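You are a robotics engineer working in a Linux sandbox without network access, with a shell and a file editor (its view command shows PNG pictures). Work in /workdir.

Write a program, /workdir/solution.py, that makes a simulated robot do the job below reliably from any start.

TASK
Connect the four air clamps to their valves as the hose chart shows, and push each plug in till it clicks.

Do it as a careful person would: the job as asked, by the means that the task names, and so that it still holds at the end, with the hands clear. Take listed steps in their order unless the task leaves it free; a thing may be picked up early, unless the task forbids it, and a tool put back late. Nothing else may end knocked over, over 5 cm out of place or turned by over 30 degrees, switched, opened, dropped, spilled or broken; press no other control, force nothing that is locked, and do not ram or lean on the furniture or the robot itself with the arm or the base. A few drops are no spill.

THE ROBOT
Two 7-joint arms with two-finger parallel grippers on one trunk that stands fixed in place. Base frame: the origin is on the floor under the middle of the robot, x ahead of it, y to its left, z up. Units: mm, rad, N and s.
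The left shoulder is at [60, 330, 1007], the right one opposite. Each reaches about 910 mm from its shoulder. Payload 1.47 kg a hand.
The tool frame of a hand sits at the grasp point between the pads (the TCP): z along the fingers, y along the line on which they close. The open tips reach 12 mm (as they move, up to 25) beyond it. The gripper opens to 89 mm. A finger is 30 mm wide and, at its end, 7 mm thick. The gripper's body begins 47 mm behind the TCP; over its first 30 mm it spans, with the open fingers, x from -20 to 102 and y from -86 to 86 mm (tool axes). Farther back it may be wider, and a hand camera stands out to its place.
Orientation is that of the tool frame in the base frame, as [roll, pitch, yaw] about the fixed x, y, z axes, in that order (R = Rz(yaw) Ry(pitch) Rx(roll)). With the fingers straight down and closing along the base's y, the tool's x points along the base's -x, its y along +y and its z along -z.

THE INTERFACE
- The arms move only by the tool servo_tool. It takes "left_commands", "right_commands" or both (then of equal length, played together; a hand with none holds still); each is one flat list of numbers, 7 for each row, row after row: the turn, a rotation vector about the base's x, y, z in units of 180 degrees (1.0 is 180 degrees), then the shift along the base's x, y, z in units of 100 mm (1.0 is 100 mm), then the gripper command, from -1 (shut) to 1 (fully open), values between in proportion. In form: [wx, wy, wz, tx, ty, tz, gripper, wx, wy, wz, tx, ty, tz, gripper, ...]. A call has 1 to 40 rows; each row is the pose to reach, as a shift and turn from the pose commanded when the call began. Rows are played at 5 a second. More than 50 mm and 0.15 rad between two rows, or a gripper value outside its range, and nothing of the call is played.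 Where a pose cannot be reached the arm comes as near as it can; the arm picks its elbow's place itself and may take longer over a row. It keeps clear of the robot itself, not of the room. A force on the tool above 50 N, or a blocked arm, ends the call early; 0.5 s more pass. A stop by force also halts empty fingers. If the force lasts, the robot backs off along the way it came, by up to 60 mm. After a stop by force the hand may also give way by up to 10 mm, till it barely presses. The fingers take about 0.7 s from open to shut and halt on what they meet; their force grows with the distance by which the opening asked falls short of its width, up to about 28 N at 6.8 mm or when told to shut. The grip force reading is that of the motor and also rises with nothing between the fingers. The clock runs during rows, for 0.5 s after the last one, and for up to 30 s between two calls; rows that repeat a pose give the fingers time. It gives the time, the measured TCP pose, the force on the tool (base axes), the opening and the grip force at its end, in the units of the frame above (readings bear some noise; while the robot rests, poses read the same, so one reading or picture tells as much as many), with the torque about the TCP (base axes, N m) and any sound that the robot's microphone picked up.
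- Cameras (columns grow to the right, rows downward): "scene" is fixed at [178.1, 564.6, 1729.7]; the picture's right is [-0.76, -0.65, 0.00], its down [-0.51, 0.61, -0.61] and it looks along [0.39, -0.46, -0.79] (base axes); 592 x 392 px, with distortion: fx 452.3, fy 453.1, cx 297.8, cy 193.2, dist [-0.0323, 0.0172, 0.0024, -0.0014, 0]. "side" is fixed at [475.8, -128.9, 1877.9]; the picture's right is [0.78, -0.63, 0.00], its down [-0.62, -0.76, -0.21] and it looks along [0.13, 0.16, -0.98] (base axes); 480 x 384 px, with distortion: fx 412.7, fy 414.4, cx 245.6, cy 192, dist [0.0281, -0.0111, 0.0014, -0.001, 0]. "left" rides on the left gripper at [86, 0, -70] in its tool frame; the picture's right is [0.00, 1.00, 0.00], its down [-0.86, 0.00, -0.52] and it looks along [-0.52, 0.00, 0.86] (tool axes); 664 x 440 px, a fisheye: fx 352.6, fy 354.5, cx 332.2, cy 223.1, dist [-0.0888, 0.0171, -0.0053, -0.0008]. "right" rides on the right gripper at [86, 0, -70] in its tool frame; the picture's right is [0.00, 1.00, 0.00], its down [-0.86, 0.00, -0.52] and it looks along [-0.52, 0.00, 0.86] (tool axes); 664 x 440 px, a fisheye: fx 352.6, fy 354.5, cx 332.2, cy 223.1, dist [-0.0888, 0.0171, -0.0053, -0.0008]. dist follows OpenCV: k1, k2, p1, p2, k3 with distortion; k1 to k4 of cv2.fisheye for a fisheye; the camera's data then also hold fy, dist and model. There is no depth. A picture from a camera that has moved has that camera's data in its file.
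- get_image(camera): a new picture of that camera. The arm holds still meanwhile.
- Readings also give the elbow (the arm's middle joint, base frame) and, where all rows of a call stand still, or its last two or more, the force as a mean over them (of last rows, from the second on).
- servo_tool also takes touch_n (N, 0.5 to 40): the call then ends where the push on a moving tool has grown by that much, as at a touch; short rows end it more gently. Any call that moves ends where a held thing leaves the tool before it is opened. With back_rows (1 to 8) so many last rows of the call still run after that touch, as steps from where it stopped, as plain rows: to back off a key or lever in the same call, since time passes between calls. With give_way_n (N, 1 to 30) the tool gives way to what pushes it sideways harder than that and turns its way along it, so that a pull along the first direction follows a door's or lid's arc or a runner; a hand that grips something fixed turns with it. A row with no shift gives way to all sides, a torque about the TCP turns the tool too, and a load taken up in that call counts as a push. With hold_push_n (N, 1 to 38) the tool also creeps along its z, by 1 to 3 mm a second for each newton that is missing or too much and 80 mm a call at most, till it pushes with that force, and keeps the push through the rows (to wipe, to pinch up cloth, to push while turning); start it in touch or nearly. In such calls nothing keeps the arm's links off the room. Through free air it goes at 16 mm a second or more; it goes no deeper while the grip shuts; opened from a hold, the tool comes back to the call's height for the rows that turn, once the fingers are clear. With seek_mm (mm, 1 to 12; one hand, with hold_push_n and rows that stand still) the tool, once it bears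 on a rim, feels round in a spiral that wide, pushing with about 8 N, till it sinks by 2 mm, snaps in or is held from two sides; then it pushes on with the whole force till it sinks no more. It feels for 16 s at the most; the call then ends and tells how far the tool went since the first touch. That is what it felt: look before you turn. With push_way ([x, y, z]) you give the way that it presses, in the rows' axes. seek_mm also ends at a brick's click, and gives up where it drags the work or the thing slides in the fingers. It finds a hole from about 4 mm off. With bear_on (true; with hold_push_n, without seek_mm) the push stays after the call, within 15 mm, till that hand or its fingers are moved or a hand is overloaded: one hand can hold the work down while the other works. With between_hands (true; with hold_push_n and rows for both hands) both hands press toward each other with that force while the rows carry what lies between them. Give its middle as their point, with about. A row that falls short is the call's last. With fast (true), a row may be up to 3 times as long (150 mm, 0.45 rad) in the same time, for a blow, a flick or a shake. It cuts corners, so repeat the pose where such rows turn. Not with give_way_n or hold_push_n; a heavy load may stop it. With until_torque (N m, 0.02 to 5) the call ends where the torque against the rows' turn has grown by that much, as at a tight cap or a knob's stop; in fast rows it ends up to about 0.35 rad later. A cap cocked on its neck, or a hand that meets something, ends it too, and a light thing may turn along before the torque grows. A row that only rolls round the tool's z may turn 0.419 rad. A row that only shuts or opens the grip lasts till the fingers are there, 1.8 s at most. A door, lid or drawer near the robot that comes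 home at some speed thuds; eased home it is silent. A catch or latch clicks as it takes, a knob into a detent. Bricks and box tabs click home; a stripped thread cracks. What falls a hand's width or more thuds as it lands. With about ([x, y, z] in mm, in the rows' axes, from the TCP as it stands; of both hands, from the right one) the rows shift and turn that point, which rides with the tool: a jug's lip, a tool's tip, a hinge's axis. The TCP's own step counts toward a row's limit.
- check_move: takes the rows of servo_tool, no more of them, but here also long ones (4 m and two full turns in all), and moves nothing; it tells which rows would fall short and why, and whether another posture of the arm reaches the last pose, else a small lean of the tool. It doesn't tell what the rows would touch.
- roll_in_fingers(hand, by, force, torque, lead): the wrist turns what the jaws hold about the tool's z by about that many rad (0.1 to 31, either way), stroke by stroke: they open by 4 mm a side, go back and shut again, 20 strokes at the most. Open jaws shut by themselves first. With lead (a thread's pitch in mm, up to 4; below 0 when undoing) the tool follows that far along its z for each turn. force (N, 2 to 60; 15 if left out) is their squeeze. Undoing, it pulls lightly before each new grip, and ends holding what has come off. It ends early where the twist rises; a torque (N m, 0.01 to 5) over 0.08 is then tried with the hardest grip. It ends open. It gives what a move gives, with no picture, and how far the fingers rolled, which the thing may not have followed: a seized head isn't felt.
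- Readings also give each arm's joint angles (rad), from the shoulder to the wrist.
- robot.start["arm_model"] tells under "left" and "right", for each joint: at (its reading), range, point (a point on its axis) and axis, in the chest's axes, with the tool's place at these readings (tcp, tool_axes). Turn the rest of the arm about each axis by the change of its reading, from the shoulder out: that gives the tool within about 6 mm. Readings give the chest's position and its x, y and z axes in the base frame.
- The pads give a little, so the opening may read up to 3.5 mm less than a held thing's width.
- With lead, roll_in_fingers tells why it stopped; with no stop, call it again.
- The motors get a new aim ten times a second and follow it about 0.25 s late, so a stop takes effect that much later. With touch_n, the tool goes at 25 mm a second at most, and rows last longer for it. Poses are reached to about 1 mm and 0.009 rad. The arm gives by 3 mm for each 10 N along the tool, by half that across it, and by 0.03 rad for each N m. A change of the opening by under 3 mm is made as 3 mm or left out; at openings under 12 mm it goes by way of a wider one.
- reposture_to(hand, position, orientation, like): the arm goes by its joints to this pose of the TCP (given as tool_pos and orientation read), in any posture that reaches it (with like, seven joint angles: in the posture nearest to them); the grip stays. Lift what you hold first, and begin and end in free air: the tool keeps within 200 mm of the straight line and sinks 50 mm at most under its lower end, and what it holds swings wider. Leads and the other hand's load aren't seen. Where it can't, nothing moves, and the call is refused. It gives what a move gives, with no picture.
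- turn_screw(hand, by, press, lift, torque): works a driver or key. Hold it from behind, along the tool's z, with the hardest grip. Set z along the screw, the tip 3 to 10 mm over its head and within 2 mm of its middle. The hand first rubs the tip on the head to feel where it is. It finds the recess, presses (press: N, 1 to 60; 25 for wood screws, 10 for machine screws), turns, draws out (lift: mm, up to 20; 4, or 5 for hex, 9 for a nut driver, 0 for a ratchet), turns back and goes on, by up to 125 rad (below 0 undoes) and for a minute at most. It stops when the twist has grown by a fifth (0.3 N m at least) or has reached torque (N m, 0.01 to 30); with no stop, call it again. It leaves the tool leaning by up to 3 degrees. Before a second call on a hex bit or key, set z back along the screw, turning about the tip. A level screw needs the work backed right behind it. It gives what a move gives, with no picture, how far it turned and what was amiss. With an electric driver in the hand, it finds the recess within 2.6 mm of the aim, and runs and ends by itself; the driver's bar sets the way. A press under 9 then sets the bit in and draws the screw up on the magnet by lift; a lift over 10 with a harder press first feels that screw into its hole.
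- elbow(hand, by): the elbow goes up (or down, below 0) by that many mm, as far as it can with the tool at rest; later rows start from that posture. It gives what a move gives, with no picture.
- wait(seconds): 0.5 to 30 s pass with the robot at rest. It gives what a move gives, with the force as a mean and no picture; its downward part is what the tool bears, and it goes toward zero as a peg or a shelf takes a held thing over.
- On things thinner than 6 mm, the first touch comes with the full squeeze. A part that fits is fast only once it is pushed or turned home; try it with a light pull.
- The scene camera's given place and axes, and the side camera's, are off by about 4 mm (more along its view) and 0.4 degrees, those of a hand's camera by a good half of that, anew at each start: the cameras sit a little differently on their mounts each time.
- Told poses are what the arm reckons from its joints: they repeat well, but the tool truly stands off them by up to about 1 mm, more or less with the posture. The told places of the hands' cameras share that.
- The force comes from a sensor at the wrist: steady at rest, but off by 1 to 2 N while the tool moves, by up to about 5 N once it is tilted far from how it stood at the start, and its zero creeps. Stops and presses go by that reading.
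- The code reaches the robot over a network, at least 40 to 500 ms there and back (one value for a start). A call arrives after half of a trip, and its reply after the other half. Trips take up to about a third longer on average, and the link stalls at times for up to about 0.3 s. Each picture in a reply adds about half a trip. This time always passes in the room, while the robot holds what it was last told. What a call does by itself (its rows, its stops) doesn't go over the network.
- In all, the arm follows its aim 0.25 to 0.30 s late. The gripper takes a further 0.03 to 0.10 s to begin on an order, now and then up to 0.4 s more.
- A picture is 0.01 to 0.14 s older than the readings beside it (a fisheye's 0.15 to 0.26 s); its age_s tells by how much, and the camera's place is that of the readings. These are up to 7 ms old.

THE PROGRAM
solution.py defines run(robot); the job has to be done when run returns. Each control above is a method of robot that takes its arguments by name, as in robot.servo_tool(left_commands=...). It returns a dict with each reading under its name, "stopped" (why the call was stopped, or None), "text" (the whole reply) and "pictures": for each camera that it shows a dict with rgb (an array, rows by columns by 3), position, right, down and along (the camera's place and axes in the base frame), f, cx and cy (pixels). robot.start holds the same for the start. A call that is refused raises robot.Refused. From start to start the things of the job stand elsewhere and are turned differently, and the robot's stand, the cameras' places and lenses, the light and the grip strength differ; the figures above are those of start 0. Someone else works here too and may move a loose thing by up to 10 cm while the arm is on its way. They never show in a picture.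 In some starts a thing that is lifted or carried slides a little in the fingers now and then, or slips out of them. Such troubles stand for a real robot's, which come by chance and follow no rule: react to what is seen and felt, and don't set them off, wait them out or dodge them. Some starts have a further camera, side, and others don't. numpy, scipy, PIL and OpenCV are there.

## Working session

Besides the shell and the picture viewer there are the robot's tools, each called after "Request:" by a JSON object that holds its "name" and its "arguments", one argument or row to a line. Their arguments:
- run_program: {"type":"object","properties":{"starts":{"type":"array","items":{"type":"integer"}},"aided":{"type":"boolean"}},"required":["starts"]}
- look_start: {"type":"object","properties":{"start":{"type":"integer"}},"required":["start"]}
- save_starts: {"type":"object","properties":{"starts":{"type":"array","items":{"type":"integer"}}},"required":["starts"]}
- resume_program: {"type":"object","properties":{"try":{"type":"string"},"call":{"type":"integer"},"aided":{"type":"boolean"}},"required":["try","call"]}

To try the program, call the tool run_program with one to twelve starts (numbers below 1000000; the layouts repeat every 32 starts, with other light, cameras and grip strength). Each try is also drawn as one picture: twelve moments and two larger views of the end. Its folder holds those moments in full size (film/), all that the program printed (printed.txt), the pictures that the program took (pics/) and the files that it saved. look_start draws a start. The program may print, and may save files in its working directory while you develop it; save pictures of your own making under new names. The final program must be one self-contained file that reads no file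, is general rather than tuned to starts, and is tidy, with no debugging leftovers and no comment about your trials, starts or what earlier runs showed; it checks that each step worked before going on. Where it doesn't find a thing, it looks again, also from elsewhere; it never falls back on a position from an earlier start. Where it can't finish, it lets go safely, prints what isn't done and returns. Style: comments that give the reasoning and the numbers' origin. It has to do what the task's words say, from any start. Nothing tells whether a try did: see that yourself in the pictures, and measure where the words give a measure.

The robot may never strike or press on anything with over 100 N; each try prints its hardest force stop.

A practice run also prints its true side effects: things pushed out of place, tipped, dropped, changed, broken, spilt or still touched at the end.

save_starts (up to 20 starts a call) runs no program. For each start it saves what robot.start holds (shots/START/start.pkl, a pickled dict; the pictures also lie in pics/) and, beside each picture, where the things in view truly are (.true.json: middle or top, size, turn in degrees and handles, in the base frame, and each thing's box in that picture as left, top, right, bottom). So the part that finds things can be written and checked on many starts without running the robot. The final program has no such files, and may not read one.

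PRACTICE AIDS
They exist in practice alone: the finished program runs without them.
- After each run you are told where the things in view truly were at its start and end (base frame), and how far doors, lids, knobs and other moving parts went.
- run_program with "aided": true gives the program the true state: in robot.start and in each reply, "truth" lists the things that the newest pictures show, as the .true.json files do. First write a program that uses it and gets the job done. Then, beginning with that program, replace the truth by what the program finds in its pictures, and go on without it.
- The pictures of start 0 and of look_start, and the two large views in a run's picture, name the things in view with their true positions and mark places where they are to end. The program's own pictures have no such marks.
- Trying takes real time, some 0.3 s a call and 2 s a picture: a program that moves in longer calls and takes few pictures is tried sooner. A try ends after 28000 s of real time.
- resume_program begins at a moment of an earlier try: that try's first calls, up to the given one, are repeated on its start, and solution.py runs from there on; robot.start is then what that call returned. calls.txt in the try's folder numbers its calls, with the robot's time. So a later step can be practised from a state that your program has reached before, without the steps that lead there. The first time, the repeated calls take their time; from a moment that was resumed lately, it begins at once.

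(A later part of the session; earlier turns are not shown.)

Request:
{"name": "run_program", "arguments": {
  "starts": [1,2,4,6,8,10,11,13,19,25,29,31]
}}

```text
start 1: the program ran to its end; ended at 52 s after 41 calls; force stops 0; side effects: none; picture: runs/010_start1/film.png
truly, at the start (base frame, mm): blue hose middle [573.0, 264.0, 743.0]; blue hose plug middle [569.0, 157.0, 746.0], turned 78.0 degrees; blue hose plug middle [532.0, 165.0, 746.0], turned 78.0 degrees; yellow hose middle [608.0, -430.0, 743.0]; yellow hose plug middle [610.0, -323.0, 746.0], turned 99.0 degrees; yellow hose plug middle [572.0, -329.0, 746.0], turned 99.0 degrees; blue hose middle [730.0, -320.0, 746.0]; blue hose plug middle [806.0, -245.0, 746.0], turned 47.0 degrees; blue hose plug middle [768.0, -242.0, 746.0], turned 160.0 degrees; yellow hose middle [696.0, 273.0, 743.0]; yellow hose plug middle [699.0, 166.0, 746.0], turned 81.0 degrees; yellow hose plug middle [661.0, 172.0, 746.0], turned 81.0 degrees; blue hose middle [761.0, 257.0, 743.0]; blue hose plug middle [770.0, 150.0, 746.0], turned 85.0 degrees; blue hose plug middle [732.0, 153.0, 746.0], turned 84.0 degrees; yellow hose middle [745.0, -435.0, 743.0]
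truly, at the end (base frame, mm): blue hose middle [573.0, 264.0, 743.0]; blue hose plug middle [569.0, 157.0, 746.0], turned 78.0 degrees; blue hose plug middle [532.0, 165.0, 746.0], turned 78.0 degrees; yellow hose middle [608.0, -430.0, 743.0]; yellow hose plug middle [610.0, -323.0, 746.0], turned 99.0 degrees; yellow hose plug middle [572.0, -329.0, 746.0], turned 99.0 degrees; blue hose middle [730.0, -320.0, 746.0]; blue hose plug middle [806.0, -245.0, 746.0], turned 47.0 degrees; blue hose plug middle [768.0, -242.0, 746.0], turned 160.0 degrees; yellow hose middle [696.0, 273.0, 743.0]; yellow hose plug middle [699.0, 166.0, 746.0], turned 81.0 degrees; yellow hose plug middle [661.0, 172.0, 746.0], turned 81.0 degrees; blue hose middle [761.0, 257.0, 743.0]; blue hose plug middle [770.0, 150.0, 746.0], turned 85.0 degrees; blue hose plug middle [732.0, 153.0, 746.0], turned 84.0 degrees; yellow hose middle [745.0, -435.0, 743.0]
GRIP 20.2 22.3

start 2: the program ran to its end; ended at 51 s after 41 calls; force stops 0; side effects: none; picture: runs/010_start2/film.png
truly, at the start (base frame, mm): blue hose middle [591.0, 296.0, 743.0]; blue hose plug middle [580.0, 192.0, 746.0], turned -107.0 degrees; blue hose plug middle [557.0, 194.0, 746.0], turned 36.0 degrees; yellow hose middle [593.0, -431.0, 743.0]; yellow hose plug middle [595.0, -324.0, 746.0], turned 88.0 degrees; yellow hose plug middle [560.0, -329.0, 746.0], turned 84.0 degrees; blue hose middle [641.0, -443.0, 744.0]; blue hose plug middle [692.0, -353.0, 746.0], turned 161.0 degrees; blue hose plug middle [661.0, -334.0, 746.0], turned 163.0 degrees; yellow hose middle [625.0, 258.0, 744.0]; yellow hose plug middle [672.0, 161.0, 746.0], turned 170.0 degrees; yellow hose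 plug middle [634.0, 153.0, 746.0], turned -170.0 degrees; blue hose middle [781.0, 166.0, 744.0]; blue hose plug middle [834.0, 77.0, 746.0], turned 88.0 degrees; blue hose plug middle [799.0, 61.0, 746.0], turned 141.0 degrees; yellow hose middle [740.0, -390.0, 743.0]
truly, at the end (base frame, mm): blue hose middle [591.0, 296.0, 743.0]; blue hose plug middle [580.0, 192.0, 746.0], turned -107.0 degrees; blue hose plug middle [557.0, 194.0, 746.0], turned 36.0 degrees; yellow hose middle [593.0, -431.0, 743.0]; yellow hose plug middle [595.0, -324.0, 746.0], turned 88.0 degrees; yellow hose plug middle [560.0, -329.0, 746.0], turned 84.0 degrees; blue hose middle [641.0, -443.0, 744.0]; blue hose plug middle [692.0, -353.0, 746.0], turned 161.0 degrees; blue hose plug middle [661.0, -334.0, 746.0], turned 163.0 degrees; yellow hose middle [625.0, 258.0, 744.0]; yellow hose plug middle [672.0, 161.0, 746.0], turned 170.0 degrees; yellow hose plug middle [634.0, 153.0, 746.0], turned -170.0 degrees; blue hose middle [781.0, 166.0, 744.0]; blue hose plug middle [834.0, 77.0, 746.0], turned 88.0 degrees; blue hose plug middle [799.0, 61.0, 746.0], turned 141.0 degrees; yellow hose middle [740.0, -390.0, 743.0]
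GRIP 23.0 23.4

start 4: the program ran to its end; ended at 71 s after 41 calls; force stops 0; side effects: none; picture: runs/010_start4/film.png
truly, at the start (base frame, mm): blue hose middle [637.0, 323.0, 744.0]; blue hose plug middle [627.0, 216.0, 746.0], turned -116.0 degrees; blue hose plug middle [590.0, 225.0, 746.0], turned 157.0 degrees; yellow hose middle [628.0, -360.0, 743.0]; yellow hose plug middle [620.0, -254.0, 746.0], turned 104.0 degrees; yellow hose plug middle [583.0, -263.0, 746.0], turned 104.0 degrees; blue hose middle [779.0, -241.0, 746.0]; blue hose plug middle [820.0, -144.0, 746.0], turned 98.0 degrees; blue hose plug middle [783.0, -135.0, 746.0], turned 74.0 degrees; yellow hose middle [663.0, 328.0, 743.0]; yellow hose plug middle [705.0, 227.0, 746.0], turned 26.0 degrees; yellow hose plug middle [667.0, 223.0, 746.0], turned 24.0 degrees; blue hose middle [768.0, 326.0, 743.0]; blue hose plug middle [780.0, 220.0, 746.0], turned 86.0 degrees; blue hose plug middle [742.0, 222.0, 746.0], turned 86.0 degrees; yellow hose middle [741.0, -407.0, 743.0]
truly, at the end (base frame, mm): blue hose middle [637.0, 323.0, 744.0]; blue hose plug middle [627.0, 216.0, 746.0], turned -116.0 degrees; blue hose plug middle [590.0, 225.0, 746.0], turned 157.0 degrees; yellow hose middle [628.0, -360.0, 743.0]; yellow hose plug middle [620.0, -254.0, 746.0], turned 104.0 degrees; yellow hose plug middle [583.0, -263.0, 746.0], turned 104.0 degrees; blue hose middle [779.0, -241.0, 746.0]; blue hose plug middle [820.0, -144.0, 746.0], turned 98.0 degrees; blue hose plug middle [783.0, -135.0, 746.0], turned 74.0 degrees; yellow hose middle [663.0, 328.0, 743.0]; yellow hose plug middle [705.0, 227.0, 746.0], turned 26.0 degrees; yellow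 hose plug middle [667.0, 223.0, 746.0], turned 24.0 degrees; blue hose middle [768.0, 326.0, 743.0]; blue hose plug middle [780.0, 220.0, 746.0], turned 86.0 degrees; blue hose plug middle [742.0, 222.0, 746.0], turned 86.0 degrees; yellow hose middle [741.0, -407.0, 743.0]
GRIP 20.4 22.7

start 6: the program ran to its end; ended at 69 s after 41 calls; force stops 0; side effects: none; picture: runs/010_start6/film.png
truly, at the start (base frame, mm): blue hose middle [580.0, 416.0, 743.0]; blue hose plug middle [607.0, 312.0, 746.0], turned 94.0 degrees; blue hose plug middle [569.0, 309.0, 746.0], turned 94.0 degrees; yellow hose middle [614.0, -338.0, 744.0]; yellow hose plug middle [598.0, -235.0, 746.0], turned -166.0 degrees; yellow hose plug middle [562.0, -242.0, 746.0], turned 175.0 degrees; blue hose middle [674.0, -369.0, 745.0]; blue hose plug middle [688.0, -261.0, 746.0], turned -46.0 degrees; blue hose plug middle [666.0, -268.0, 746.0], turned -88.0 degrees; yellow hose middle [698.0, 351.0, 743.0]; yellow hose plug middle [694.0, 244.0, 746.0], turned 77.0 degrees; yellow hose plug middle [657.0, 252.0, 746.0], turned 77.0 degrees; blue hose middle [865.0, 275.0, 743.0]; blue hose plug middle [850.0, 169.0, 746.0], turned 141.0 degrees; blue hose plug middle [814.0, 180.0, 746.0], turned 145.0 degrees; yellow hose middle [713.0, -357.0, 744.0]
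truly, at the end (base frame, mm): blue hose middle [580.0, 416.0, 743.0]; blue hose plug middle [607.0, 312.0, 746.0], turned 94.0 degrees; blue hose plug middle [569.0, 309.0, 746.0], turned 94.0 degrees; yellow hose middle [614.0, -338.0, 744.0]; yellow hose plug middle [598.0, -235.0, 746.0], turned -166.0 degrees; yellow hose plug middle [562.0, -242.0, 746.0], turned 175.0 degrees; blue hose middle [674.0, -369.0, 745.0]; blue hose plug middle [688.0, -261.0, 746.0], turned -46.0 degrees; blue hose plug middle [666.0, -268.0, 746.0], turned -88.0 degrees; yellow hose middle [698.0, 351.0, 743.0]; yellow hose plug middle [694.0, 244.0, 746.0], turned 77.0 degrees; yellow hose plug middle [657.0, 252.0, 746.0], turned 77.0 degrees; blue hose middle [865.0, 275.0, 743.0]; blue hose plug middle [850.0, 169.0, 746.0], turned 141.0 degrees; blue hose plug middle [814.0, 180.0, 746.0], turned 145.0 degrees; yellow hose middle [713.0, -357.0, 744.0]
GRIP 20.8 22.6

start 8: the program ran to its end; ended at 61 s after 41 calls; force stops 0; side effects: none; picture: runs/010_start8/film.png
truly, at the start (base frame, mm): blue hose middle [580.0, 370.0, 743.0]; blue hose plug middle [576.0, 263.0, 746.0], turned 85.0 degrees; blue hose plug middle [543.0, 271.0, 746.0], turned 76.0 degrees; yellow hose middle [487.0, -331.0, 741.0]; yellow hose plug middle [561.0, -253.0, 746.0], turned -26.0 degrees; yellow hose plug middle [529.0, -233.0, 746.0], turned -42.0 degrees; blue hose middle [605.0, -298.0, 743.0]; blue hose plug middle [624.0, -193.0, 746.0], turned 90.0 degrees; blue hose plug middle [586.0, -193.0, 746.0], turned 90.0 degrees; yellow hose middle [680.0, 393.0, 744.0]; yellow hose plug middle [701.0, 290.0, 746.0], turned -74.0 degrees; yellow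 hose plug middle [666.0, 291.0, 746.0], turned -120.0 degrees; blue hose middle [833.0, 289.0, 746.0]; blue hose plug middle [836.0, 182.0, 746.0], turned 92.0 degrees; blue hose plug middle [798.0, 190.0, 746.0], turned 73.0 degrees; yellow hose middle [774.0, -311.0, 744.0]
truly, at the end (base frame, mm): blue hose middle [580.0, 370.0, 743.0]; blue hose plug middle [576.0, 263.0, 746.0], turned 85.0 degrees; blue hose plug middle [543.0, 271.0, 746.0], turned 76.0 degrees; yellow hose middle [487.0, -331.0, 741.0]; yellow hose plug middle [561.0, -253.0, 746.0], turned -26.0 degrees; yellow hose plug middle [529.0, -233.0, 746.0], turned -42.0 degrees; blue hose middle [605.0, -298.0, 743.0]; blue hose plug middle [624.0, -193.0, 746.0], turned 90.0 degrees; blue hose plug middle [586.0, -193.0, 746.0], turned 90.0 degrees; yellow hose middle [680.0, 393.0, 744.0]; yellow hose plug middle [701.0, 290.0, 746.0], turned -74.0 degrees; yellow hose plug middle [666.0, 291.0, 746.0], turned -120.0 degrees; blue hose middle [833.0, 289.0, 746.0]; blue hose plug middle [836.0, 182.0, 746.0], turned 92.0 degrees; blue hose plug middle [798.0, 190.0, 746.0], turned 73.0 degrees; yellow hose middle [774.0, -311.0, 744.0]
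GRIP 22.9 22.5

start 10: the program ran to its end; ended at 65 s after 41 calls; force stops 0; side effects: none; picture: runs/010_start10/film.png
truly, at the start (base frame, mm): blue hose middle [559.0, 411.0, 743.0]; blue hose plug middle [616.0, 320.0, 746.0], turned 112.0 degrees; blue hose plug middle [581.0, 306.0, 746.0], turned 111.0 degrees; yellow hose middle [556.0, -306.0, 743.0]; yellow hose plug middle [571.0, -200.0, 746.0], turned 92.0 degrees; yellow hose plug middle [533.0, -201.0, 746.0], turned 92.0 degrees; blue hose middle [627.0, -286.0, 743.0]; blue hose plug middle [650.0, -181.0, 746.0], turned 88.0 degrees; blue hose plug middle [612.0, -180.0, 746.0], turned 88.0 degrees; yellow hose middle [743.0, 211.0, 749.0]; yellow hose plug middle [831.0, 146.0, 746.0], turned -177.0 degrees; yellow hose plug middle [798.0, 127.0, 746.0], turned -157.0 degrees; blue hose middle [650.0, 352.0, 743.0]; blue hose plug middle [694.0, 253.0, 746.0], turned 87.0 degrees; blue hose plug middle [657.0, 244.0, 746.0], turned 103.0 degrees; yellow hose middle [688.0, -287.0, 743.0]
truly, at the end (base frame, mm): blue hose middle [559.0, 411.0, 743.0]; blue hose plug middle [616.0, 320.0, 746.0], turned 112.0 degrees; blue hose plug middle [581.0, 306.0, 746.0], turned 111.0 degrees; yellow hose middle [556.0, -306.0, 743.0]; yellow hose plug middle [571.0, -200.0, 746.0], turned 92.0 degrees; yellow hose plug middle [533.0, -201.0, 746.0], turned 92.0 degrees; blue hose middle [627.0, -286.0, 743.0]; blue hose plug middle [650.0, -181.0, 746.0], turned 88.0 degrees; blue hose plug middle [612.0, -180.0, 746.0], turned 88.0 degrees; yellow hose middle [743.0, 211.0, 749.0]; yellow hose plug middle [831.0, 146.0, 746.0], turned -177.0 degrees; yellow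 hose plug middle [798.0, 127.0, 746.0], turned -157.0 degrees; blue hose middle [650.0, 352.0, 743.0]; blue hose plug middle [694.0, 253.0, 746.0], turned 87.0 degrees; blue hose plug middle [657.0, 244.0, 746.0], turned 103.0 degrees; yellow hose middle [688.0, -287.0, 743.0]
GRIP 22.5 22.3

start 11: the program ran to its end; ended at 63 s after 41 calls; force stops 0; side effects: none; picture: runs/010_start11/film.png
truly, at the start (base frame, mm): blue hose middle [642.0, 199.0, 743.0]; blue hose plug middle [621.0, 94.0, 746.0], turned 69.0 degrees; blue hose plug middle [586.0, 108.0, 746.0], turned 68.0 degrees; yellow hose middle [608.0, -489.0, 744.0]; yellow hose plug middle [626.0, -387.0, 746.0], turned -56.0 degrees; yellow hose plug middle [589.0, -379.0, 746.0], turned 50.0 degrees; blue hose middle [660.0, -509.0, 745.0]; blue hose plug middle [701.0, -406.0, 746.0], turned 141.0 degrees; blue hose plug middle [662.0, -406.0, 746.0], turned -9.0 degrees; yellow hose middle [777.0, 88.0, 743.0]; yellow hose plug middle [822.0, -4.0, 746.0], turned 110.0 degrees; yellow hose plug middle [785.0, -15.0, 746.0], turned 32.0 degrees; blue hose middle [769.0, 279.0, 743.0]; blue hose plug middle [761.0, 172.0, 746.0], turned 91.0 degrees; blue hose plug middle [724.0, 181.0, 746.0], turned 75.0 degrees; yellow hose middle [747.0, -438.0, 744.0]
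truly, at the end (base frame, mm): blue hose middle [642.0, 199.0, 743.0]; blue hose plug middle [621.0, 94.0, 746.0], turned 69.0 degrees; blue hose plug middle [586.0, 108.0, 746.0], turned 68.0 degrees; yellow hose middle [608.0, -489.0, 744.0]; yellow hose plug middle [626.0, -387.0, 746.0], turned -56.0 degrees; yellow hose plug middle [589.0, -379.0, 746.0], turned 50.0 degrees; blue hose middle [660.0, -509.0, 745.0]; blue hose plug middle [701.0, -406.0, 746.0], turned 141.0 degrees; blue hose plug middle [662.0, -406.0, 746.0], turned -9.0 degrees; yellow hose middle [777.0, 88.0, 743.0]; yellow hose plug middle [822.0, -4.0, 746.0], turned 110.0 degrees; yellow hose plug middle [785.0, -15.0, 746.0], turned 32.0 degrees; blue hose middle [769.0, 279.0, 743.0]; blue hose plug middle [761.0, 172.0, 746.0], turned 91.0 degrees; blue hose plug middle [724.0, 181.0, 746.0], turned 75.0 degrees; yellow hose middle [747.0, -438.0, 744.0]
GRIP 19.4 19.8

start 13: the program ran to its end; ended at 66 s after 41 calls; force stops 0; side effects: none; picture: runs/010_start13/film.png
truly, at the start (base frame, mm): blue hose middle [555.0, 297.0, 743.0]; blue hose plug middle [619.0, 211.0, 746.0], turned 117.0 degrees; blue hose plug middle [585.0, 194.0, 746.0], turned 116.0 degrees; yellow hose middle [529.0, -368.0, 743.0]; yellow hose plug middle [592.0, -282.0, 746.0], turned 64.0 degrees; yellow hose plug middle [558.0, -265.0, 746.0], turned 64.0 degrees; blue hose middle [683.0, -369.0, 743.0]; blue hose plug middle [685.0, -266.0, 746.0], turned 38.0 degrees; blue hose plug middle [648.0, -266.0, 746.0], turned 109.0 degrees; yellow hose middle [688.0, 323.0, 743.0]; yellow hose plug middle [704.0, 217.0, 746.0], turned 88.0 degrees; yellow hose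 plug middle [666.0, 218.0, 746.0], turned 88.0 degrees; blue hose middle [786.0, 196.0, 743.0]; blue hose plug middle [823.0, 92.0, 746.0], turned 98.0 degrees; blue hose plug middle [785.0, 93.0, 746.0], turned 81.0 degrees; yellow hose middle [809.0, -283.0, 747.0]
truly, at the end (base frame, mm): blue hose middle [555.0, 297.0, 743.0]; blue hose plug middle [619.0, 211.0, 746.0], turned 117.0 degrees; blue hose plug middle [585.0, 194.0, 746.0], turned 116.0 degrees; yellow hose middle [529.0, -368.0, 743.0]; yellow hose plug middle [592.0, -282.0, 746.0], turned 64.0 degrees; yellow hose plug middle [558.0, -265.0, 746.0], turned 64.0 degrees; blue hose middle [683.0, -369.0, 743.0]; blue hose plug middle [685.0, -266.0, 746.0], turned 38.0 degrees; blue hose plug middle [648.0, -266.0, 746.0], turned 109.0 degrees; yellow hose middle [688.0, 323.0, 743.0]; yellow hose plug middle [704.0, 217.0, 746.0], turned 88.0 degrees; yellow hose plug middle [666.0, 218.0, 746.0], turned 88.0 degrees; blue hose middle [786.0, 196.0, 743.0]; blue hose plug middle [823.0, 92.0, 746.0], turned 98.0 degrees; blue hose plug middle [785.0, 93.0, 746.0], turned 81.0 degrees; yellow hose middle [809.0, -283.0, 747.0]
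GRIP 19.6 22.3

start 19: the program ran to its end; ended at 59 s after 41 calls; force stops 0; side effects: none; picture: runs/010_start19/film.png
truly, at the start (base frame, mm): blue hose middle [558.0, 295.0, 743.0]; blue hose plug middle [586.0, 191.0, 746.0], turned 95.0 degrees; blue hose plug middle [548.0, 188.0, 746.0], turned 94.0 degrees; yellow hose middle [549.0, -361.0, 743.0]; yellow hose plug middle [579.0, -258.0, 746.0], turned 83.0 degrees; yellow hose plug middle [541.0, -254.0, 746.0], turned 84.0 degrees; blue hose middle [740.0, -229.0, 745.0]; blue hose plug middle [814.0, -155.0, 746.0], turned 131.0 degrees; blue hose plug middle [776.0, -156.0, 746.0], turned 173.0 degrees; yellow hose middle [813.0, 241.0, 743.0]; yellow hose plug middle [815.0, 132.0, 746.0], turned 74.0 degrees; yellow hose plug middle [778.0, 141.0, 746.0], turned 69.0 degrees; blue hose middle [704.0, 310.0, 743.0]; blue hose plug middle [717.0, 204.0, 746.0], turned 87.0 degrees; blue hose plug middle [679.0, 206.0, 746.0], turned 86.0 degrees; yellow hose middle [733.0, -407.0, 743.0]
truly, at the end (base frame, mm): blue hose middle [558.0, 295.0, 743.0]; blue hose plug middle [586.0, 191.0, 746.0], turned 95.0 degrees; blue hose plug middle [548.0, 188.0, 746.0], turned 94.0 degrees; yellow hose middle [549.0, -361.0, 743.0]; yellow hose plug middle [579.0, -258.0, 746.0], turned 83.0 degrees; yellow hose plug middle [541.0, -254.0, 746.0], turned 84.0 degrees; blue hose middle [740.0, -229.0, 745.0]; blue hose plug middle [814.0, -155.0, 746.0], turned 131.0 degrees; blue hose plug middle [776.0, -156.0, 746.0], turned 173.0 degrees; yellow hose middle [813.0, 241.0, 743.0]; yellow hose plug middle [815.0, 132.0, 746.0], turned 74.0 degrees; yellow hose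 plug middle [778.0, 141.0, 746.0], turned 69.0 degrees; blue hose middle [704.0, 310.0, 743.0]; blue hose plug middle [717.0, 204.0, 746.0], turned 87.0 degrees; blue hose plug middle [679.0, 206.0, 746.0], turned 86.0 degrees; yellow hose middle [733.0, -407.0, 743.0]
GRIP 20.3 22.8

start 25: the program ran to its end; ended at 63 s after 41 calls; force stops 0; side effects: none; picture: runs/010_start25/film.png
truly, at the start (base frame, mm): blue hose middle [547.0, 326.0, 743.0]; blue hose plug middle [593.0, 228.0, 746.0], turned 105.0 degrees; blue hose plug middle [556.0, 219.0, 746.0], turned 105.0 degrees; yellow hose middle [499.0, -346.0, 742.0]; yellow hose plug middle [561.0, -258.0, 746.0], turned -16.0 degrees; yellow hose plug middle [526.0, -242.0, 746.0], turned 60.0 degrees; blue hose middle [651.0, -340.0, 743.0]; blue hose plug middle [689.0, -240.0, 746.0], turned 79.0 degrees; blue hose plug middle [652.0, -233.0, 746.0], turned 79.0 degrees; yellow hose middle [721.0, 316.0, 743.0]; yellow hose plug middle [696.0, 212.0, 746.0], turned 66.0 degrees; yellow hose plug middle [661.0, 227.0, 746.0], turned 66.0 degrees; blue hose middle [796.0, 351.0, 743.0]; blue hose plug middle [776.0, 245.0, 746.0], turned 69.0 degrees; blue hose plug middle [740.0, 259.0, 746.0], turned 69.0 degrees; yellow hose middle [752.0, -375.0, 744.0]
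truly, at the end (base frame, mm): blue hose middle [547.0, 326.0, 743.0]; blue hose plug middle [593.0, 228.0, 746.0], turned 105.0 degrees; blue hose plug middle [556.0, 219.0, 746.0], turned 105.0 degrees; yellow hose middle [499.0, -346.0, 742.0]; yellow hose plug middle [561.0, -258.0, 746.0], turned -16.0 degrees; yellow hose plug middle [526.0, -242.0, 746.0], turned 60.0 degrees; blue hose middle [651.0, -340.0, 743.0]; blue hose plug middle [689.0, -240.0, 746.0], turned 79.0 degrees; blue hose plug middle [652.0, -233.0, 746.0], turned 79.0 degrees; yellow hose middle [721.0, 316.0, 743.0]; yellow hose plug middle [696.0, 212.0, 746.0], turned 66.0 degrees; yellow hose plug middle [661.0, 227.0, 746.0], turned 66.0 degrees; blue hose middle [796.0, 351.0, 743.0]; blue hose plug middle [776.0, 245.0, 746.0], turned 69.0 degrees; blue hose plug middle [740.0, 259.0, 746.0], turned 69.0 degrees; yellow hose middle [752.0, -375.0, 744.0]
GRIP 19.8 22.4

start 29: the program ran to its end; ended at 65 s after 41 calls; force stops 0; side effects: none; picture: runs/010_start29/film.png
truly, at the start (base frame, mm): blue hose middle [614.0, 411.0, 743.0]; blue hose plug middle [596.0, 305.0, 746.0], turned 70.0 degrees; blue hose plug middle [560.0, 318.0, 746.0], turned 70.0 degrees; yellow hose middle [628.0, -341.0, 744.0]; yellow hose plug middle [621.0, -236.0, 746.0], turned -77.0 degrees; yellow hose plug middle [582.0, -243.0, 746.0], turned 46.0 degrees; blue hose middle [658.0, -304.0, 743.0]; blue hose plug middle [703.0, -208.0, 746.0], turned 123.0 degrees; blue hose plug middle [667.0, -197.0, 746.0], turned 124.0 degrees; yellow hose middle [844.0, 270.0, 743.0]; yellow hose plug middle [823.0, 164.0, 746.0], turned 44.0 degrees; yellow hose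 plug middle [788.0, 178.0, 746.0], turned 50.0 degrees; blue hose middle [743.0, 361.0, 743.0]; blue hose plug middle [768.0, 257.0, 746.0], turned 93.0 degrees; blue hose plug middle [730.0, 255.0, 746.0], turned 93.0 degrees; yellow hose middle [781.0, -214.0, 743.0]
truly, at the end (base frame, mm): blue hose middle [614.0, 411.0, 743.0]; blue hose plug middle [596.0, 305.0, 746.0], turned 70.0 degrees; blue hose plug middle [560.0, 318.0, 746.0], turned 70.0 degrees; yellow hose middle [628.0, -341.0, 744.0]; yellow hose plug middle [621.0, -236.0, 746.0], turned -77.0 degrees; yellow hose plug middle [582.0, -243.0, 746.0], turned 46.0 degrees; blue hose middle [658.0, -304.0, 743.0]; blue hose plug middle [703.0, -208.0, 746.0], turned 123.0 degrees; blue hose plug middle [667.0, -197.0, 746.0], turned 124.0 degrees; yellow hose middle [844.0, 270.0, 743.0]; yellow hose plug middle [823.0, 164.0, 746.0], turned 44.0 degrees; yellow hose plug middle [788.0, 178.0, 746.0], turned 50.0 degrees; blue hose middle [743.0, 361.0, 743.0]; blue hose plug middle [768.0, 257.0, 746.0], turned 93.0 degrees; blue hose plug middle [730.0, 255.0, 746.0], turned 93.0 degrees; yellow hose middle [781.0, -214.0, 743.0]
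GRIP 22.7 22.9

start 31: the program ran to its end; ended at 56 s after 41 calls; force stops 0; side effects: none; picture: runs/010_start31/film.png
truly, at the start (base frame, mm): blue hose middle [567.0, 371.0, 743.0]; blue hose plug middle [578.0, 264.0, 746.0], turned 85.0 degrees; blue hose plug middle [540.0, 267.0, 746.0], turned 85.0 degrees; yellow hose middle [563.0, -303.0, 743.0]; yellow hose plug middle [602.0, -203.0, 746.0], turned 78.0 degrees; yellow hose plug middle [565.0, -196.0, 746.0], turned 78.0 degrees; blue hose middle [687.0, -303.0, 743.0]; blue hose plug middle [705.0, -198.0, 746.0], turned 90.0 degrees; blue hose plug middle [667.0, -198.0, 746.0], turned 90.0 degrees; yellow hose middle [701.0, 414.0, 744.0]; yellow hose plug middle [686.0, 309.0, 746.0], turned 172.0 degrees; yellow hose plug middle [650.0, 319.0, 746.0], turned 142.0 degrees; blue hose middle [791.0, 272.0, 745.0]; blue hose plug middle [843.0, 179.0, 746.0], turned 59.0 degrees; blue hose plug middle [807.0, 167.0, 746.0], turned 168.0 degrees; yellow hose middle [778.0, -207.0, 743.0]
truly, at the end (base frame, mm): blue hose middle [567.0, 371.0, 743.0]; blue hose plug middle [578.0, 264.0, 746.0], turned 85.0 degrees; blue hose plug middle [540.0, 267.0, 746.0], turned 85.0 degrees; yellow hose middle [563.0, -303.0, 743.0]; yellow hose plug middle [602.0, -203.0, 746.0], turned 78.0 degrees; yellow hose plug middle [565.0, -196.0, 746.0], turned 78.0 degrees; blue hose middle [687.0, -303.0, 743.0]; blue hose plug middle [705.0, -198.0, 746.0], turned 90.0 degrees; blue hose plug middle [667.0, -198.0, 746.0], turned 90.0 degrees; yellow hose middle [701.0, 414.0, 744.0]; yellow hose plug middle [686.0, 309.0, 746.0], turned 172.0 degrees; yellow hose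 plug middle [650.0, 319.0, 746.0], turned 142.0 degrees; blue hose middle [791.0, 272.0, 745.0]; blue hose plug middle [843.0, 179.0, 746.0], turned 59.0 degrees; blue hose plug middle [807.0, 167.0, 746.0], turned 168.0 degrees; yellow hose middle [778.0, -207.0, 743.0]
GRIP 20.2 22.7
```

```bash
cd /workdir; grep GRIP runs/*/printed.txt; ls runs
```

```text
runs/010_start1/printed.txt:GRIP 20.2 22.3
runs/010_start10/printed.txt:GRIP 22.5 22.3
runs/010_start11/printed.txt:GRIP 19.4 19.8
runs/010_start13/printed.txt:GRIP 19.6 22.3
runs/010_start19/printed.txt:GRIP 20.3 22.8
runs/010_start2/printed.txt:GRIP 23.0 23.4
runs/010_start25/printed.txt:GRIP 19.8 22.4
runs/010_start29/printed.txt:GRIP 22.7 22.9
runs/010_start31/printed.txt:GRIP 20.2 22.7
runs/010_start4/printed.txt:GRIP 20.4 22.7
runs/010_start6/printed.txt:GRIP 20.8 22.6
runs/010_start8/printed.txt:GRIP 22.9 22.5
003_start0
004_start0
005_start0
006_start0
007_start0
008_start0
009_start0
010_start1
010_start10
010_start11
010_start13
010_start19
010_start2
010_start25
010_start29
010_start31
010_start4
010_start6
010_start8
```

```bash
cd /workdir && ls && cat kin.py base.py geo.py show.sh mont.py up.py && cat solution.py | tail -40
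```

```text
base.py
geo.py
kin.py
mont.py
pics
runs
shots
show.sh
solution.py
start0
t1.py
t2.py
t3.py
up.py
v
import numpy as np
from scipy.spatial.transform import Rotation as Rot
def skew(a): return np.array([[0,-a[2],a[1]],[a[2],0,-a[0]],[-a[1],a[0],0]])
class Kin:
    def __init__(s,start,h):
        m=start['arm_model'][h]; C=np.array(start['chest axes'],float).T; o=np.array(start['chest position'],float)
        s.q0=np.array(m['at']); s.lim=np.array(m['range']); s.P=np.array(m['point'])@C.T+o
        s.A=np.array(m['axis'])@C.T; s.A/=np.linalg.norm(s.A,axis=1,keepdims=True)
        s.tcp=C@np.array(m['tcp'])+o; s.R=Rot.from_matrix(C@np.array(m['tool_axes']).T).as_matrix()
        s.K=np.array([skew(a) for a in s.A]); s.K2=s.K@s.K
    def fk(s,q):
        d=np.asarray(q)-s.q0; Rs=np.eye(3)+np.sin(d)[:,None,None]*s.K+(1-np.cos(d))[:,None,None]*s.K2
        R=np.eye(3); t=np.zeros(3); P=np.zeros((7,3)); A=np.zeros((7,3))
        for i in range(7):
            P[i]=R@s.P[i]+t; A[i]=R@s.A[i]; R=R@Rs[i]; t=P[i]-R@s.P[i]
        return R@s.tcp+t,R@s.R,P,A
    def ik(s,p,R,q,margin=0.08,it=60,pull=None):
        q=np.array(q,float); lo=s.lim[:,0]+margin; hi=s.lim[:,1]-margin; lo[3]=0.45
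        for k in range(it):
            t,Rq,P,A=s.fk(q); e=np.r_[(p-t)/300,Rot.from_matrix(R@Rq.T).as_rotvec()]
            if np.abs(e).max()<2e-3 and (pull is None or k>15): return q
            J=np.vstack([np.cross(A,t-P).T/300,A.T])
            for _ in range(2):
                Ji=J.T@np.linalg.inv(J@J.T+1e-3*np.eye(6)); dq=Ji@e
                if pull is not None and k<it-20: dq+=0.3*(np.eye(7)-Ji@J)@(pull-q)
                st=((q<=lo)&(dq<0))|((q>=hi)&(dq>0))
                if not st.any(): break
                J[:,st]=0
            q=np.clip(q+dq/max(1,np.abs(dq).max()/0.4),lo,hi)
        return None
import numpy as np, cv2, time, pickle
from scipy.spatial.transform import Rotation as Rot
def unit(v):
    v=np.asarray(v,float); return v/np.linalg.norm(v)
def frame(z,x):
    z=unit(z); x=np.asarray(x,float); x=unit(x-z*(x@z)); return np.stack([x,np.cross(z,x),z],1)
DOWN=frame([0,0,-1],[-1,0,0])
class Bot:
    def __init__(s,robot):
        s.r=robot; s.last=robot.start; s.n=0
        s.grip={h:float(np.clip(s.last[h+'_width']/44.5-1,-1,1)) if s.last[h+'_grasp_force']<5 else -1.0 for h in('left','right')}
    def pose(s,h):
        return np.array(s.last[h+'_tool_pos'],float),Rot.from_euler('xyz',s.last[h+'_orientation']).as_matrix()
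    def rows(s,h,p,R,n,g):
        p0,R0=s.pose(h); w=Rot.from_matrix(R@R0.T).as_rotvec()
        return [list(w*k/n/np.pi)+list((p-p0)*k/n/100)+[g] for k in range(1,n+1)]
    def move(s,step=40,turn=0.12,hold=0,kw={},**t):
        n=1
        for h,(p,R,*g) in t.items():
            p0,R0=s.pose(h)
            n=max(n,int(np.ceil(np.linalg.norm(np.array(p)-p0)/step)),int(np.ceil(Rot.from_matrix(R@R0.T).magnitude()/turn)))
        a={}
        for h,(p,R,*g) in t.items():
            if g: s.grip[h]=g[0]
            r=s.rows(h,np.array(p,float),R,n,s.grip[h]); r+=[r[-1]]*hold
            a[h+'_commands']=[float(v) for x in r for v in x]
        t0=time.time()
        s.last=s.r.servo_tool(**a,**kw)
        print('move',n,'t',s.last['time'],'real %.1f'%(time.time()-t0),s.last['stopped'],list(s.last['pictures']))
        for h,(p,R,*g) in t.items():
            p0,R0=s.pose(h); print('  ',h,p0,'err',np.round(p0-p,1),round(Rot.from_matrix(R@R0.T).magnitude(),3),'F',s.last[h+'_force'],'w',s.last[h+'_width'],s.last[h+'_grasp_force'],'q',s.last[h+'_joint angles'])
        return s.last
    def pic(s,c,name=None):
        t0=time.time()
        r=s.r.get_image(camera=c); s.n+=1
        pickle.dump(r,open('p%03d_%s.pkl'%(s.n,name or c),'wb'))
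        print('pic',s.n,c,'real %.1f'%(time.time()-t0),r.get('time'))
        return r['pictures'][c]
    def go(s,h,p,R,seed):
        k=Kin(s.r.start,h); seed=np.array(seed,float); q=k.ik(np.array(p,float),R,seed,pull=seed)
        t0=time.time()
        s.last=s.r.reposture_to(hand=h,position=[float(v) for v in p],orientation=[float(v) for v in Rot.from_matrix(R).as_euler('xyz')],like=[float(v) for v in q])
        p0,R0=s.pose(h); print('go t',s.last['time'],'real %.1f'%(time.time()-t0),s.last['stopped'],h,p0,'err',np.round(p0-p,1),round(Rot.from_matrix(R@R0.T).magnitude(),3),'q',s.last[h+'_joint angles'],np.round(q,2))
def held(tip,front,beta):
    t=unit(tip); f=unit(front); b=np.radians(beta)
    return frame(np.cos(b)*t-np.sin(b)*f,np.sin(b)*t+np.cos(b)*f)
def lookat(cam_pos,target,xhint):
    a=unit(np.array(target,float)-cam_pos); xh=np.array(xhint,float); u=unit(xh-a*(xh@a))
    z=0.856*a+0.517*u; x=-0.517*a+0.856*u
    R=frame(z,x); return np.array(cam_pos,float)-R@np.array([86,0,-70]),R
def G(w): return w/44.5-1
UP=np.array([0,0,1.])
np.set_printoptions(precision=2,suppress=True,linewidth=150)
import numpy as np, cv2
def project(cam,P):
    P=np.asarray(P,float); d=P-np.asarray(cam['position'],float)
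    x=d@np.asarray(cam['right']); y=d@np.asarray(cam['down']); z=d@np.asarray(cam['along'])
    k=np.asarray(cam.get('dist',[0]*5),float)
    if cam.get('model')=='fisheye':
        r=np.hypot(x,y)+1e-12; t=np.arctan2(r,z); t2=t*t
        td=t*(1+t2*(k[0]+t2*(k[1]+t2*(k[2]+t2*k[3]))))
        u=x/r*td; v=y/r*td
    else:
        z=np.maximum(z,1e-6)
        a=x/z;b=y/z;r2=a*a+b*b; s=1+r2*(k[0]+r2*(k[1]+r2*k[4]))
        u=a*s+2*k[2]*a*b+k[3]*(r2+2*a*a); v=b*s+k[2]*(r2+2*b*b)+2*k[3]*a*b
    return np.stack([cam['f']*u+cam['cx'],cam.get('fy',cam['f'])*v+cam['cy']],-1)
def ortho(cam,z,x0,x1,y0,y1,s):
    xs=np.arange(x1,x0,-1/s); ys=np.arange(y1,y0,-1/s)
    X,Y=np.meshgrid(xs,ys,indexing='ij')
    uv=project(cam,np.stack([X,Y,np.full_like(X,z)],-1)).astype(np.float32)
    return cv2.remap(cam['rgb'],uv[...,0],uv[...,1],cv2.INTER_CUBIC)
import json,pickle
def load(path):
    c=json.load(open(path.replace('.png','.json'))); c['rgb']=cv2.imread(path)[...,::-1].copy(); return c
def rays(cam,uv):
    uv=np.asarray(uv,float); a=(uv[...,0]-cam['cx'])/cam['f']; b=(uv[...,1]-cam['cy'])/cam.get('fy',cam['f'])
    k=np.asarray(cam['dist'],float)
    if cam['model']=='fisheye':
        td=np.hypot(a,b)+1e-12; t=td.copy()
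        for _ in range(12):
            t2=t*t; t=td/(1+t2*(k[0]+t2*(k[1]+t2*(k[2]+t2*k[3]))))
        x,y,z=a/td*np.sin(t),b/td*np.sin(t),np.cos(t)
    else:
        x,y=a.copy(),b.copy()
        for _ in range(12):
            r2=x*x+y*y; s=1+r2*(k[0]+r2*(k[1]+r2*k[4]))
            x,y=(a-2*k[2]*x*y-k[3]*(r2+2*x*x))/s,(b-k[2]*(r2+2*y*y)-2*k[3]*x*y)/s
        z=np.ones_like(x)
    d=x[...,None]*np.array(cam['right'])+y[...,None]*np.array(cam['down'])+z[...,None]*np.array(cam['along'])
    return d/np.linalg.norm(d,axis=-1,keepdims=True)
def onplane(cam,uv,z):
    d=rays(cam,uv); p=np.array(cam['position']); return p+d*((z-p[2])/d[...,2])[...,None]
def tri(obs):
    A=np.zeros((3,3));b=np.zeros(3)
    for c,uv in obs:
        d=rays(c,uv); M=np.eye(3)-np.outer(d,d); A+=M; b+=M@np.array(c['position'])
    P=np.linalg.solve(A,b); return P,[np.round(project(c,P)-uv,1) for c,uv in obs]
#!/bin/bash
# show.sh run cols [pattern]
cd /workdir/runs/$1*/pics; python3 /workdir/mont.py /workdir/v/a.png $2 $(ls *.png | grep -v ^000 | grep -E "${3:-.}")
import sys,cv2,numpy as np
def montage(ims,cols,out=None):
    h=max(i.shape[0] for i in ims); w=max(i.shape[1] for i in ims)
    rows=(len(ims)+cols-1)//cols
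    M=np.zeros((rows*h,cols*w,3),np.uint8)
    for k,i in enumerate(ims):
        M[k//cols*h:k//cols*h+i.shape[0],k%cols*w:k%cols*w+i.shape[1]]=i
    if out: cv2.imwrite(out,M)
    return M
if __name__=='__main__':
    montage([cv2.imread(p) for p in sys.argv[3:]],int(sys.argv[2]),sys.argv[1])
import sys,cv2
# up.py in out scale [l t r b]
im=cv2.imread(sys.argv[1]); s=float(sys.argv[3])
if len(sys.argv)>4:
    l,t,r,b=map(int,sys.argv[4:8]); im=im[t:b,l:r]
cv2.imwrite(sys.argv[2],cv2.resize(im,None,fx=s,fy=s,interpolation=cv2.INTER_CUBIC))
    def pic(s,c,name=None):
        t0=time.time()
        r=s.r.get_image(camera=c); s.n+=1
        pickle.dump(r,open('p%03d_%s.pkl'%(s.n,name or c),'wb'))
        print('pic',s.n,c,'real %.1f'%(time.time()-t0),r.get('time'))
        return r['pictures'][c]
    def go(s,h,p,R,seed):
        k=Kin(s.r.start,h); seed=np.array(seed,float); q=k.ik(np.array(p,float),R,seed,pull=seed)
        t0=time.time()
        s.last=s.r.reposture_to(hand=h,position=[float(v) for v in p],orientation=[float(v) for v in Rot.from_matrix(R).as_euler('xyz')],like=[float(v) for v in q])
        p0,R0=s.pose(h); print('go t',s.last['time'],'real %.1f'%(time.time()-t0),s.last['stopped'],h,p0,'err',np.round(p0-p,1),round(Rot.from_matrix(R@R0.T).magnitude(),3),'q',s.last[h+'_joint angles'],np.round(q,2))
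def held(tip,front,beta):
    t=unit(tip); f=unit(front); b=np.radians(beta)
    return frame(np.cos(b)*t-np.sin(b)*f,np.sin(b)*t+np.cos(b)*f)
def lookat(cam_pos,target,xhint):
    a=unit(np.array(target,float)-cam_pos); xh=np.array(xhint,float); u=unit(xh-a*(xh@a))
    z=0.856*a+0.517*u; x=-0.517*a+0.856*u
    R=frame(z,x); return np.array(cam_pos,float)-R@np.array([86,0,-70]),R
def G(w): return w/44.5-1
UP=np.array([0,0,1.])
np.set_printoptions(precision=2,suppress=True,linewidth=150)
def run(robot):
    b=Bot(robot)
    r=robot.servo_tool(left_commands=[0,0,0,0,0,0,-1]*6,right_commands=[0,0,0,0,0,0,-1]*6); print('GRIP',r['left_grasp_force'],r['right_grasp_force'])
    b.last=robot.servo_tool(left_commands=[0,0,0,0,0,0,1]*3,right_commands=[0,0,0,0,0,0,1]*3)
    def look(h,cam,tg,xh,q7,pic=True):
        m=np.array([1,-1 if h=='left' else 1,1.])
        b.go(h,*lookat(cam*m,tg*m,xh*m),[0.6,0.6,-0.3,1.6,0,1.0,q7])
        if pic: robot.wait(seconds=0.5); robot.get_image(camera=h)
    import io,contextlib
    with contextlib.redirect_stdout(open('log.txt','w')):
      look('left',[450,-480,1100],[600,-480,740],[0,1,0],-2.2,False)
      for h in ('right','left'):
        look(h,[500,-80,1080],[660,-50,740],[-1,0,0],-2.6)
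        look(h,[560,-80,1000],[660,-50,790],[-1,0.4,0],-2.5)
        look(h,[640,-120,1010],[660,-50,790],[0,1,0],-2.2)
        look(h,[680,-50,1020],[660,-50,790],[1,0,0],0)
        look(h,[680,-330,1060],[700,-330,740],[1,0,0],0)
        look(h,[640,-330,1020],[680,-330,740],[0,1,0],-2.2)
        look(h,[450,-480,1100],[600,-480,740],[0,1,0],-2.2,False)
```

View /workdir/start0/pics/000_scene.png

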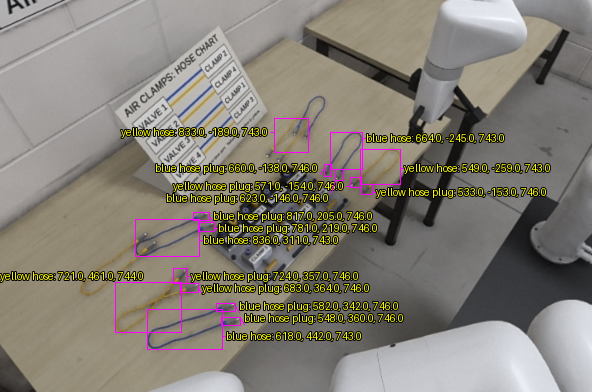

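```bash
cd /workdir && ls runs/010_start1/pics | head -40; ./show.sh 010_start1 3 2>&1 | head; cd runs/010_start1/pics; python3 /workdir/mont.py /workdir/v/a.png 3 $(ls *right.png | grep -v ^000)
```

```text
000_left.json
000_left.png
000_right.json
000_right.png
000_scene.json
000_scene.png
000_side.json
000_side.png
007_right.json
007_right.png
011_right.json
011_right.png
014_right.json
014_right.png
018_right.json
018_right.png
021_right.json
021_right.png
025_right.json
025_right.png
030_left.json
030_left.png
033_left.json
033_left.png
037_left.json
037_left.png
041_left.json
041_left.png
044_left.json
044_left.png
048_left.json
048_left.png
./show.sh: line 3: cd: too many arguments
ls: cannot access '*.png': No such file or directory
Traceback (most recent call last):
  File "/workdir/mont.py", line 11, in <module>
    montage([cv2.imread(p) for p in sys.argv[3:]],int(sys.argv[2]),sys.argv[1])
    ~~~~~~~^^^^^^^^^^^^^^^^^^^^^^^^^^^^^^^^^^^^^^^^^^^^^^^^^^^^^^^^^^^^^^^^^^^^
  File "/workdir/mont.py", line 3, in montage
    h=max(i.shape[0] for i in ims); w=max(i.shape[1] for i in ims)
ValueError: max() iterable argument is empty
```

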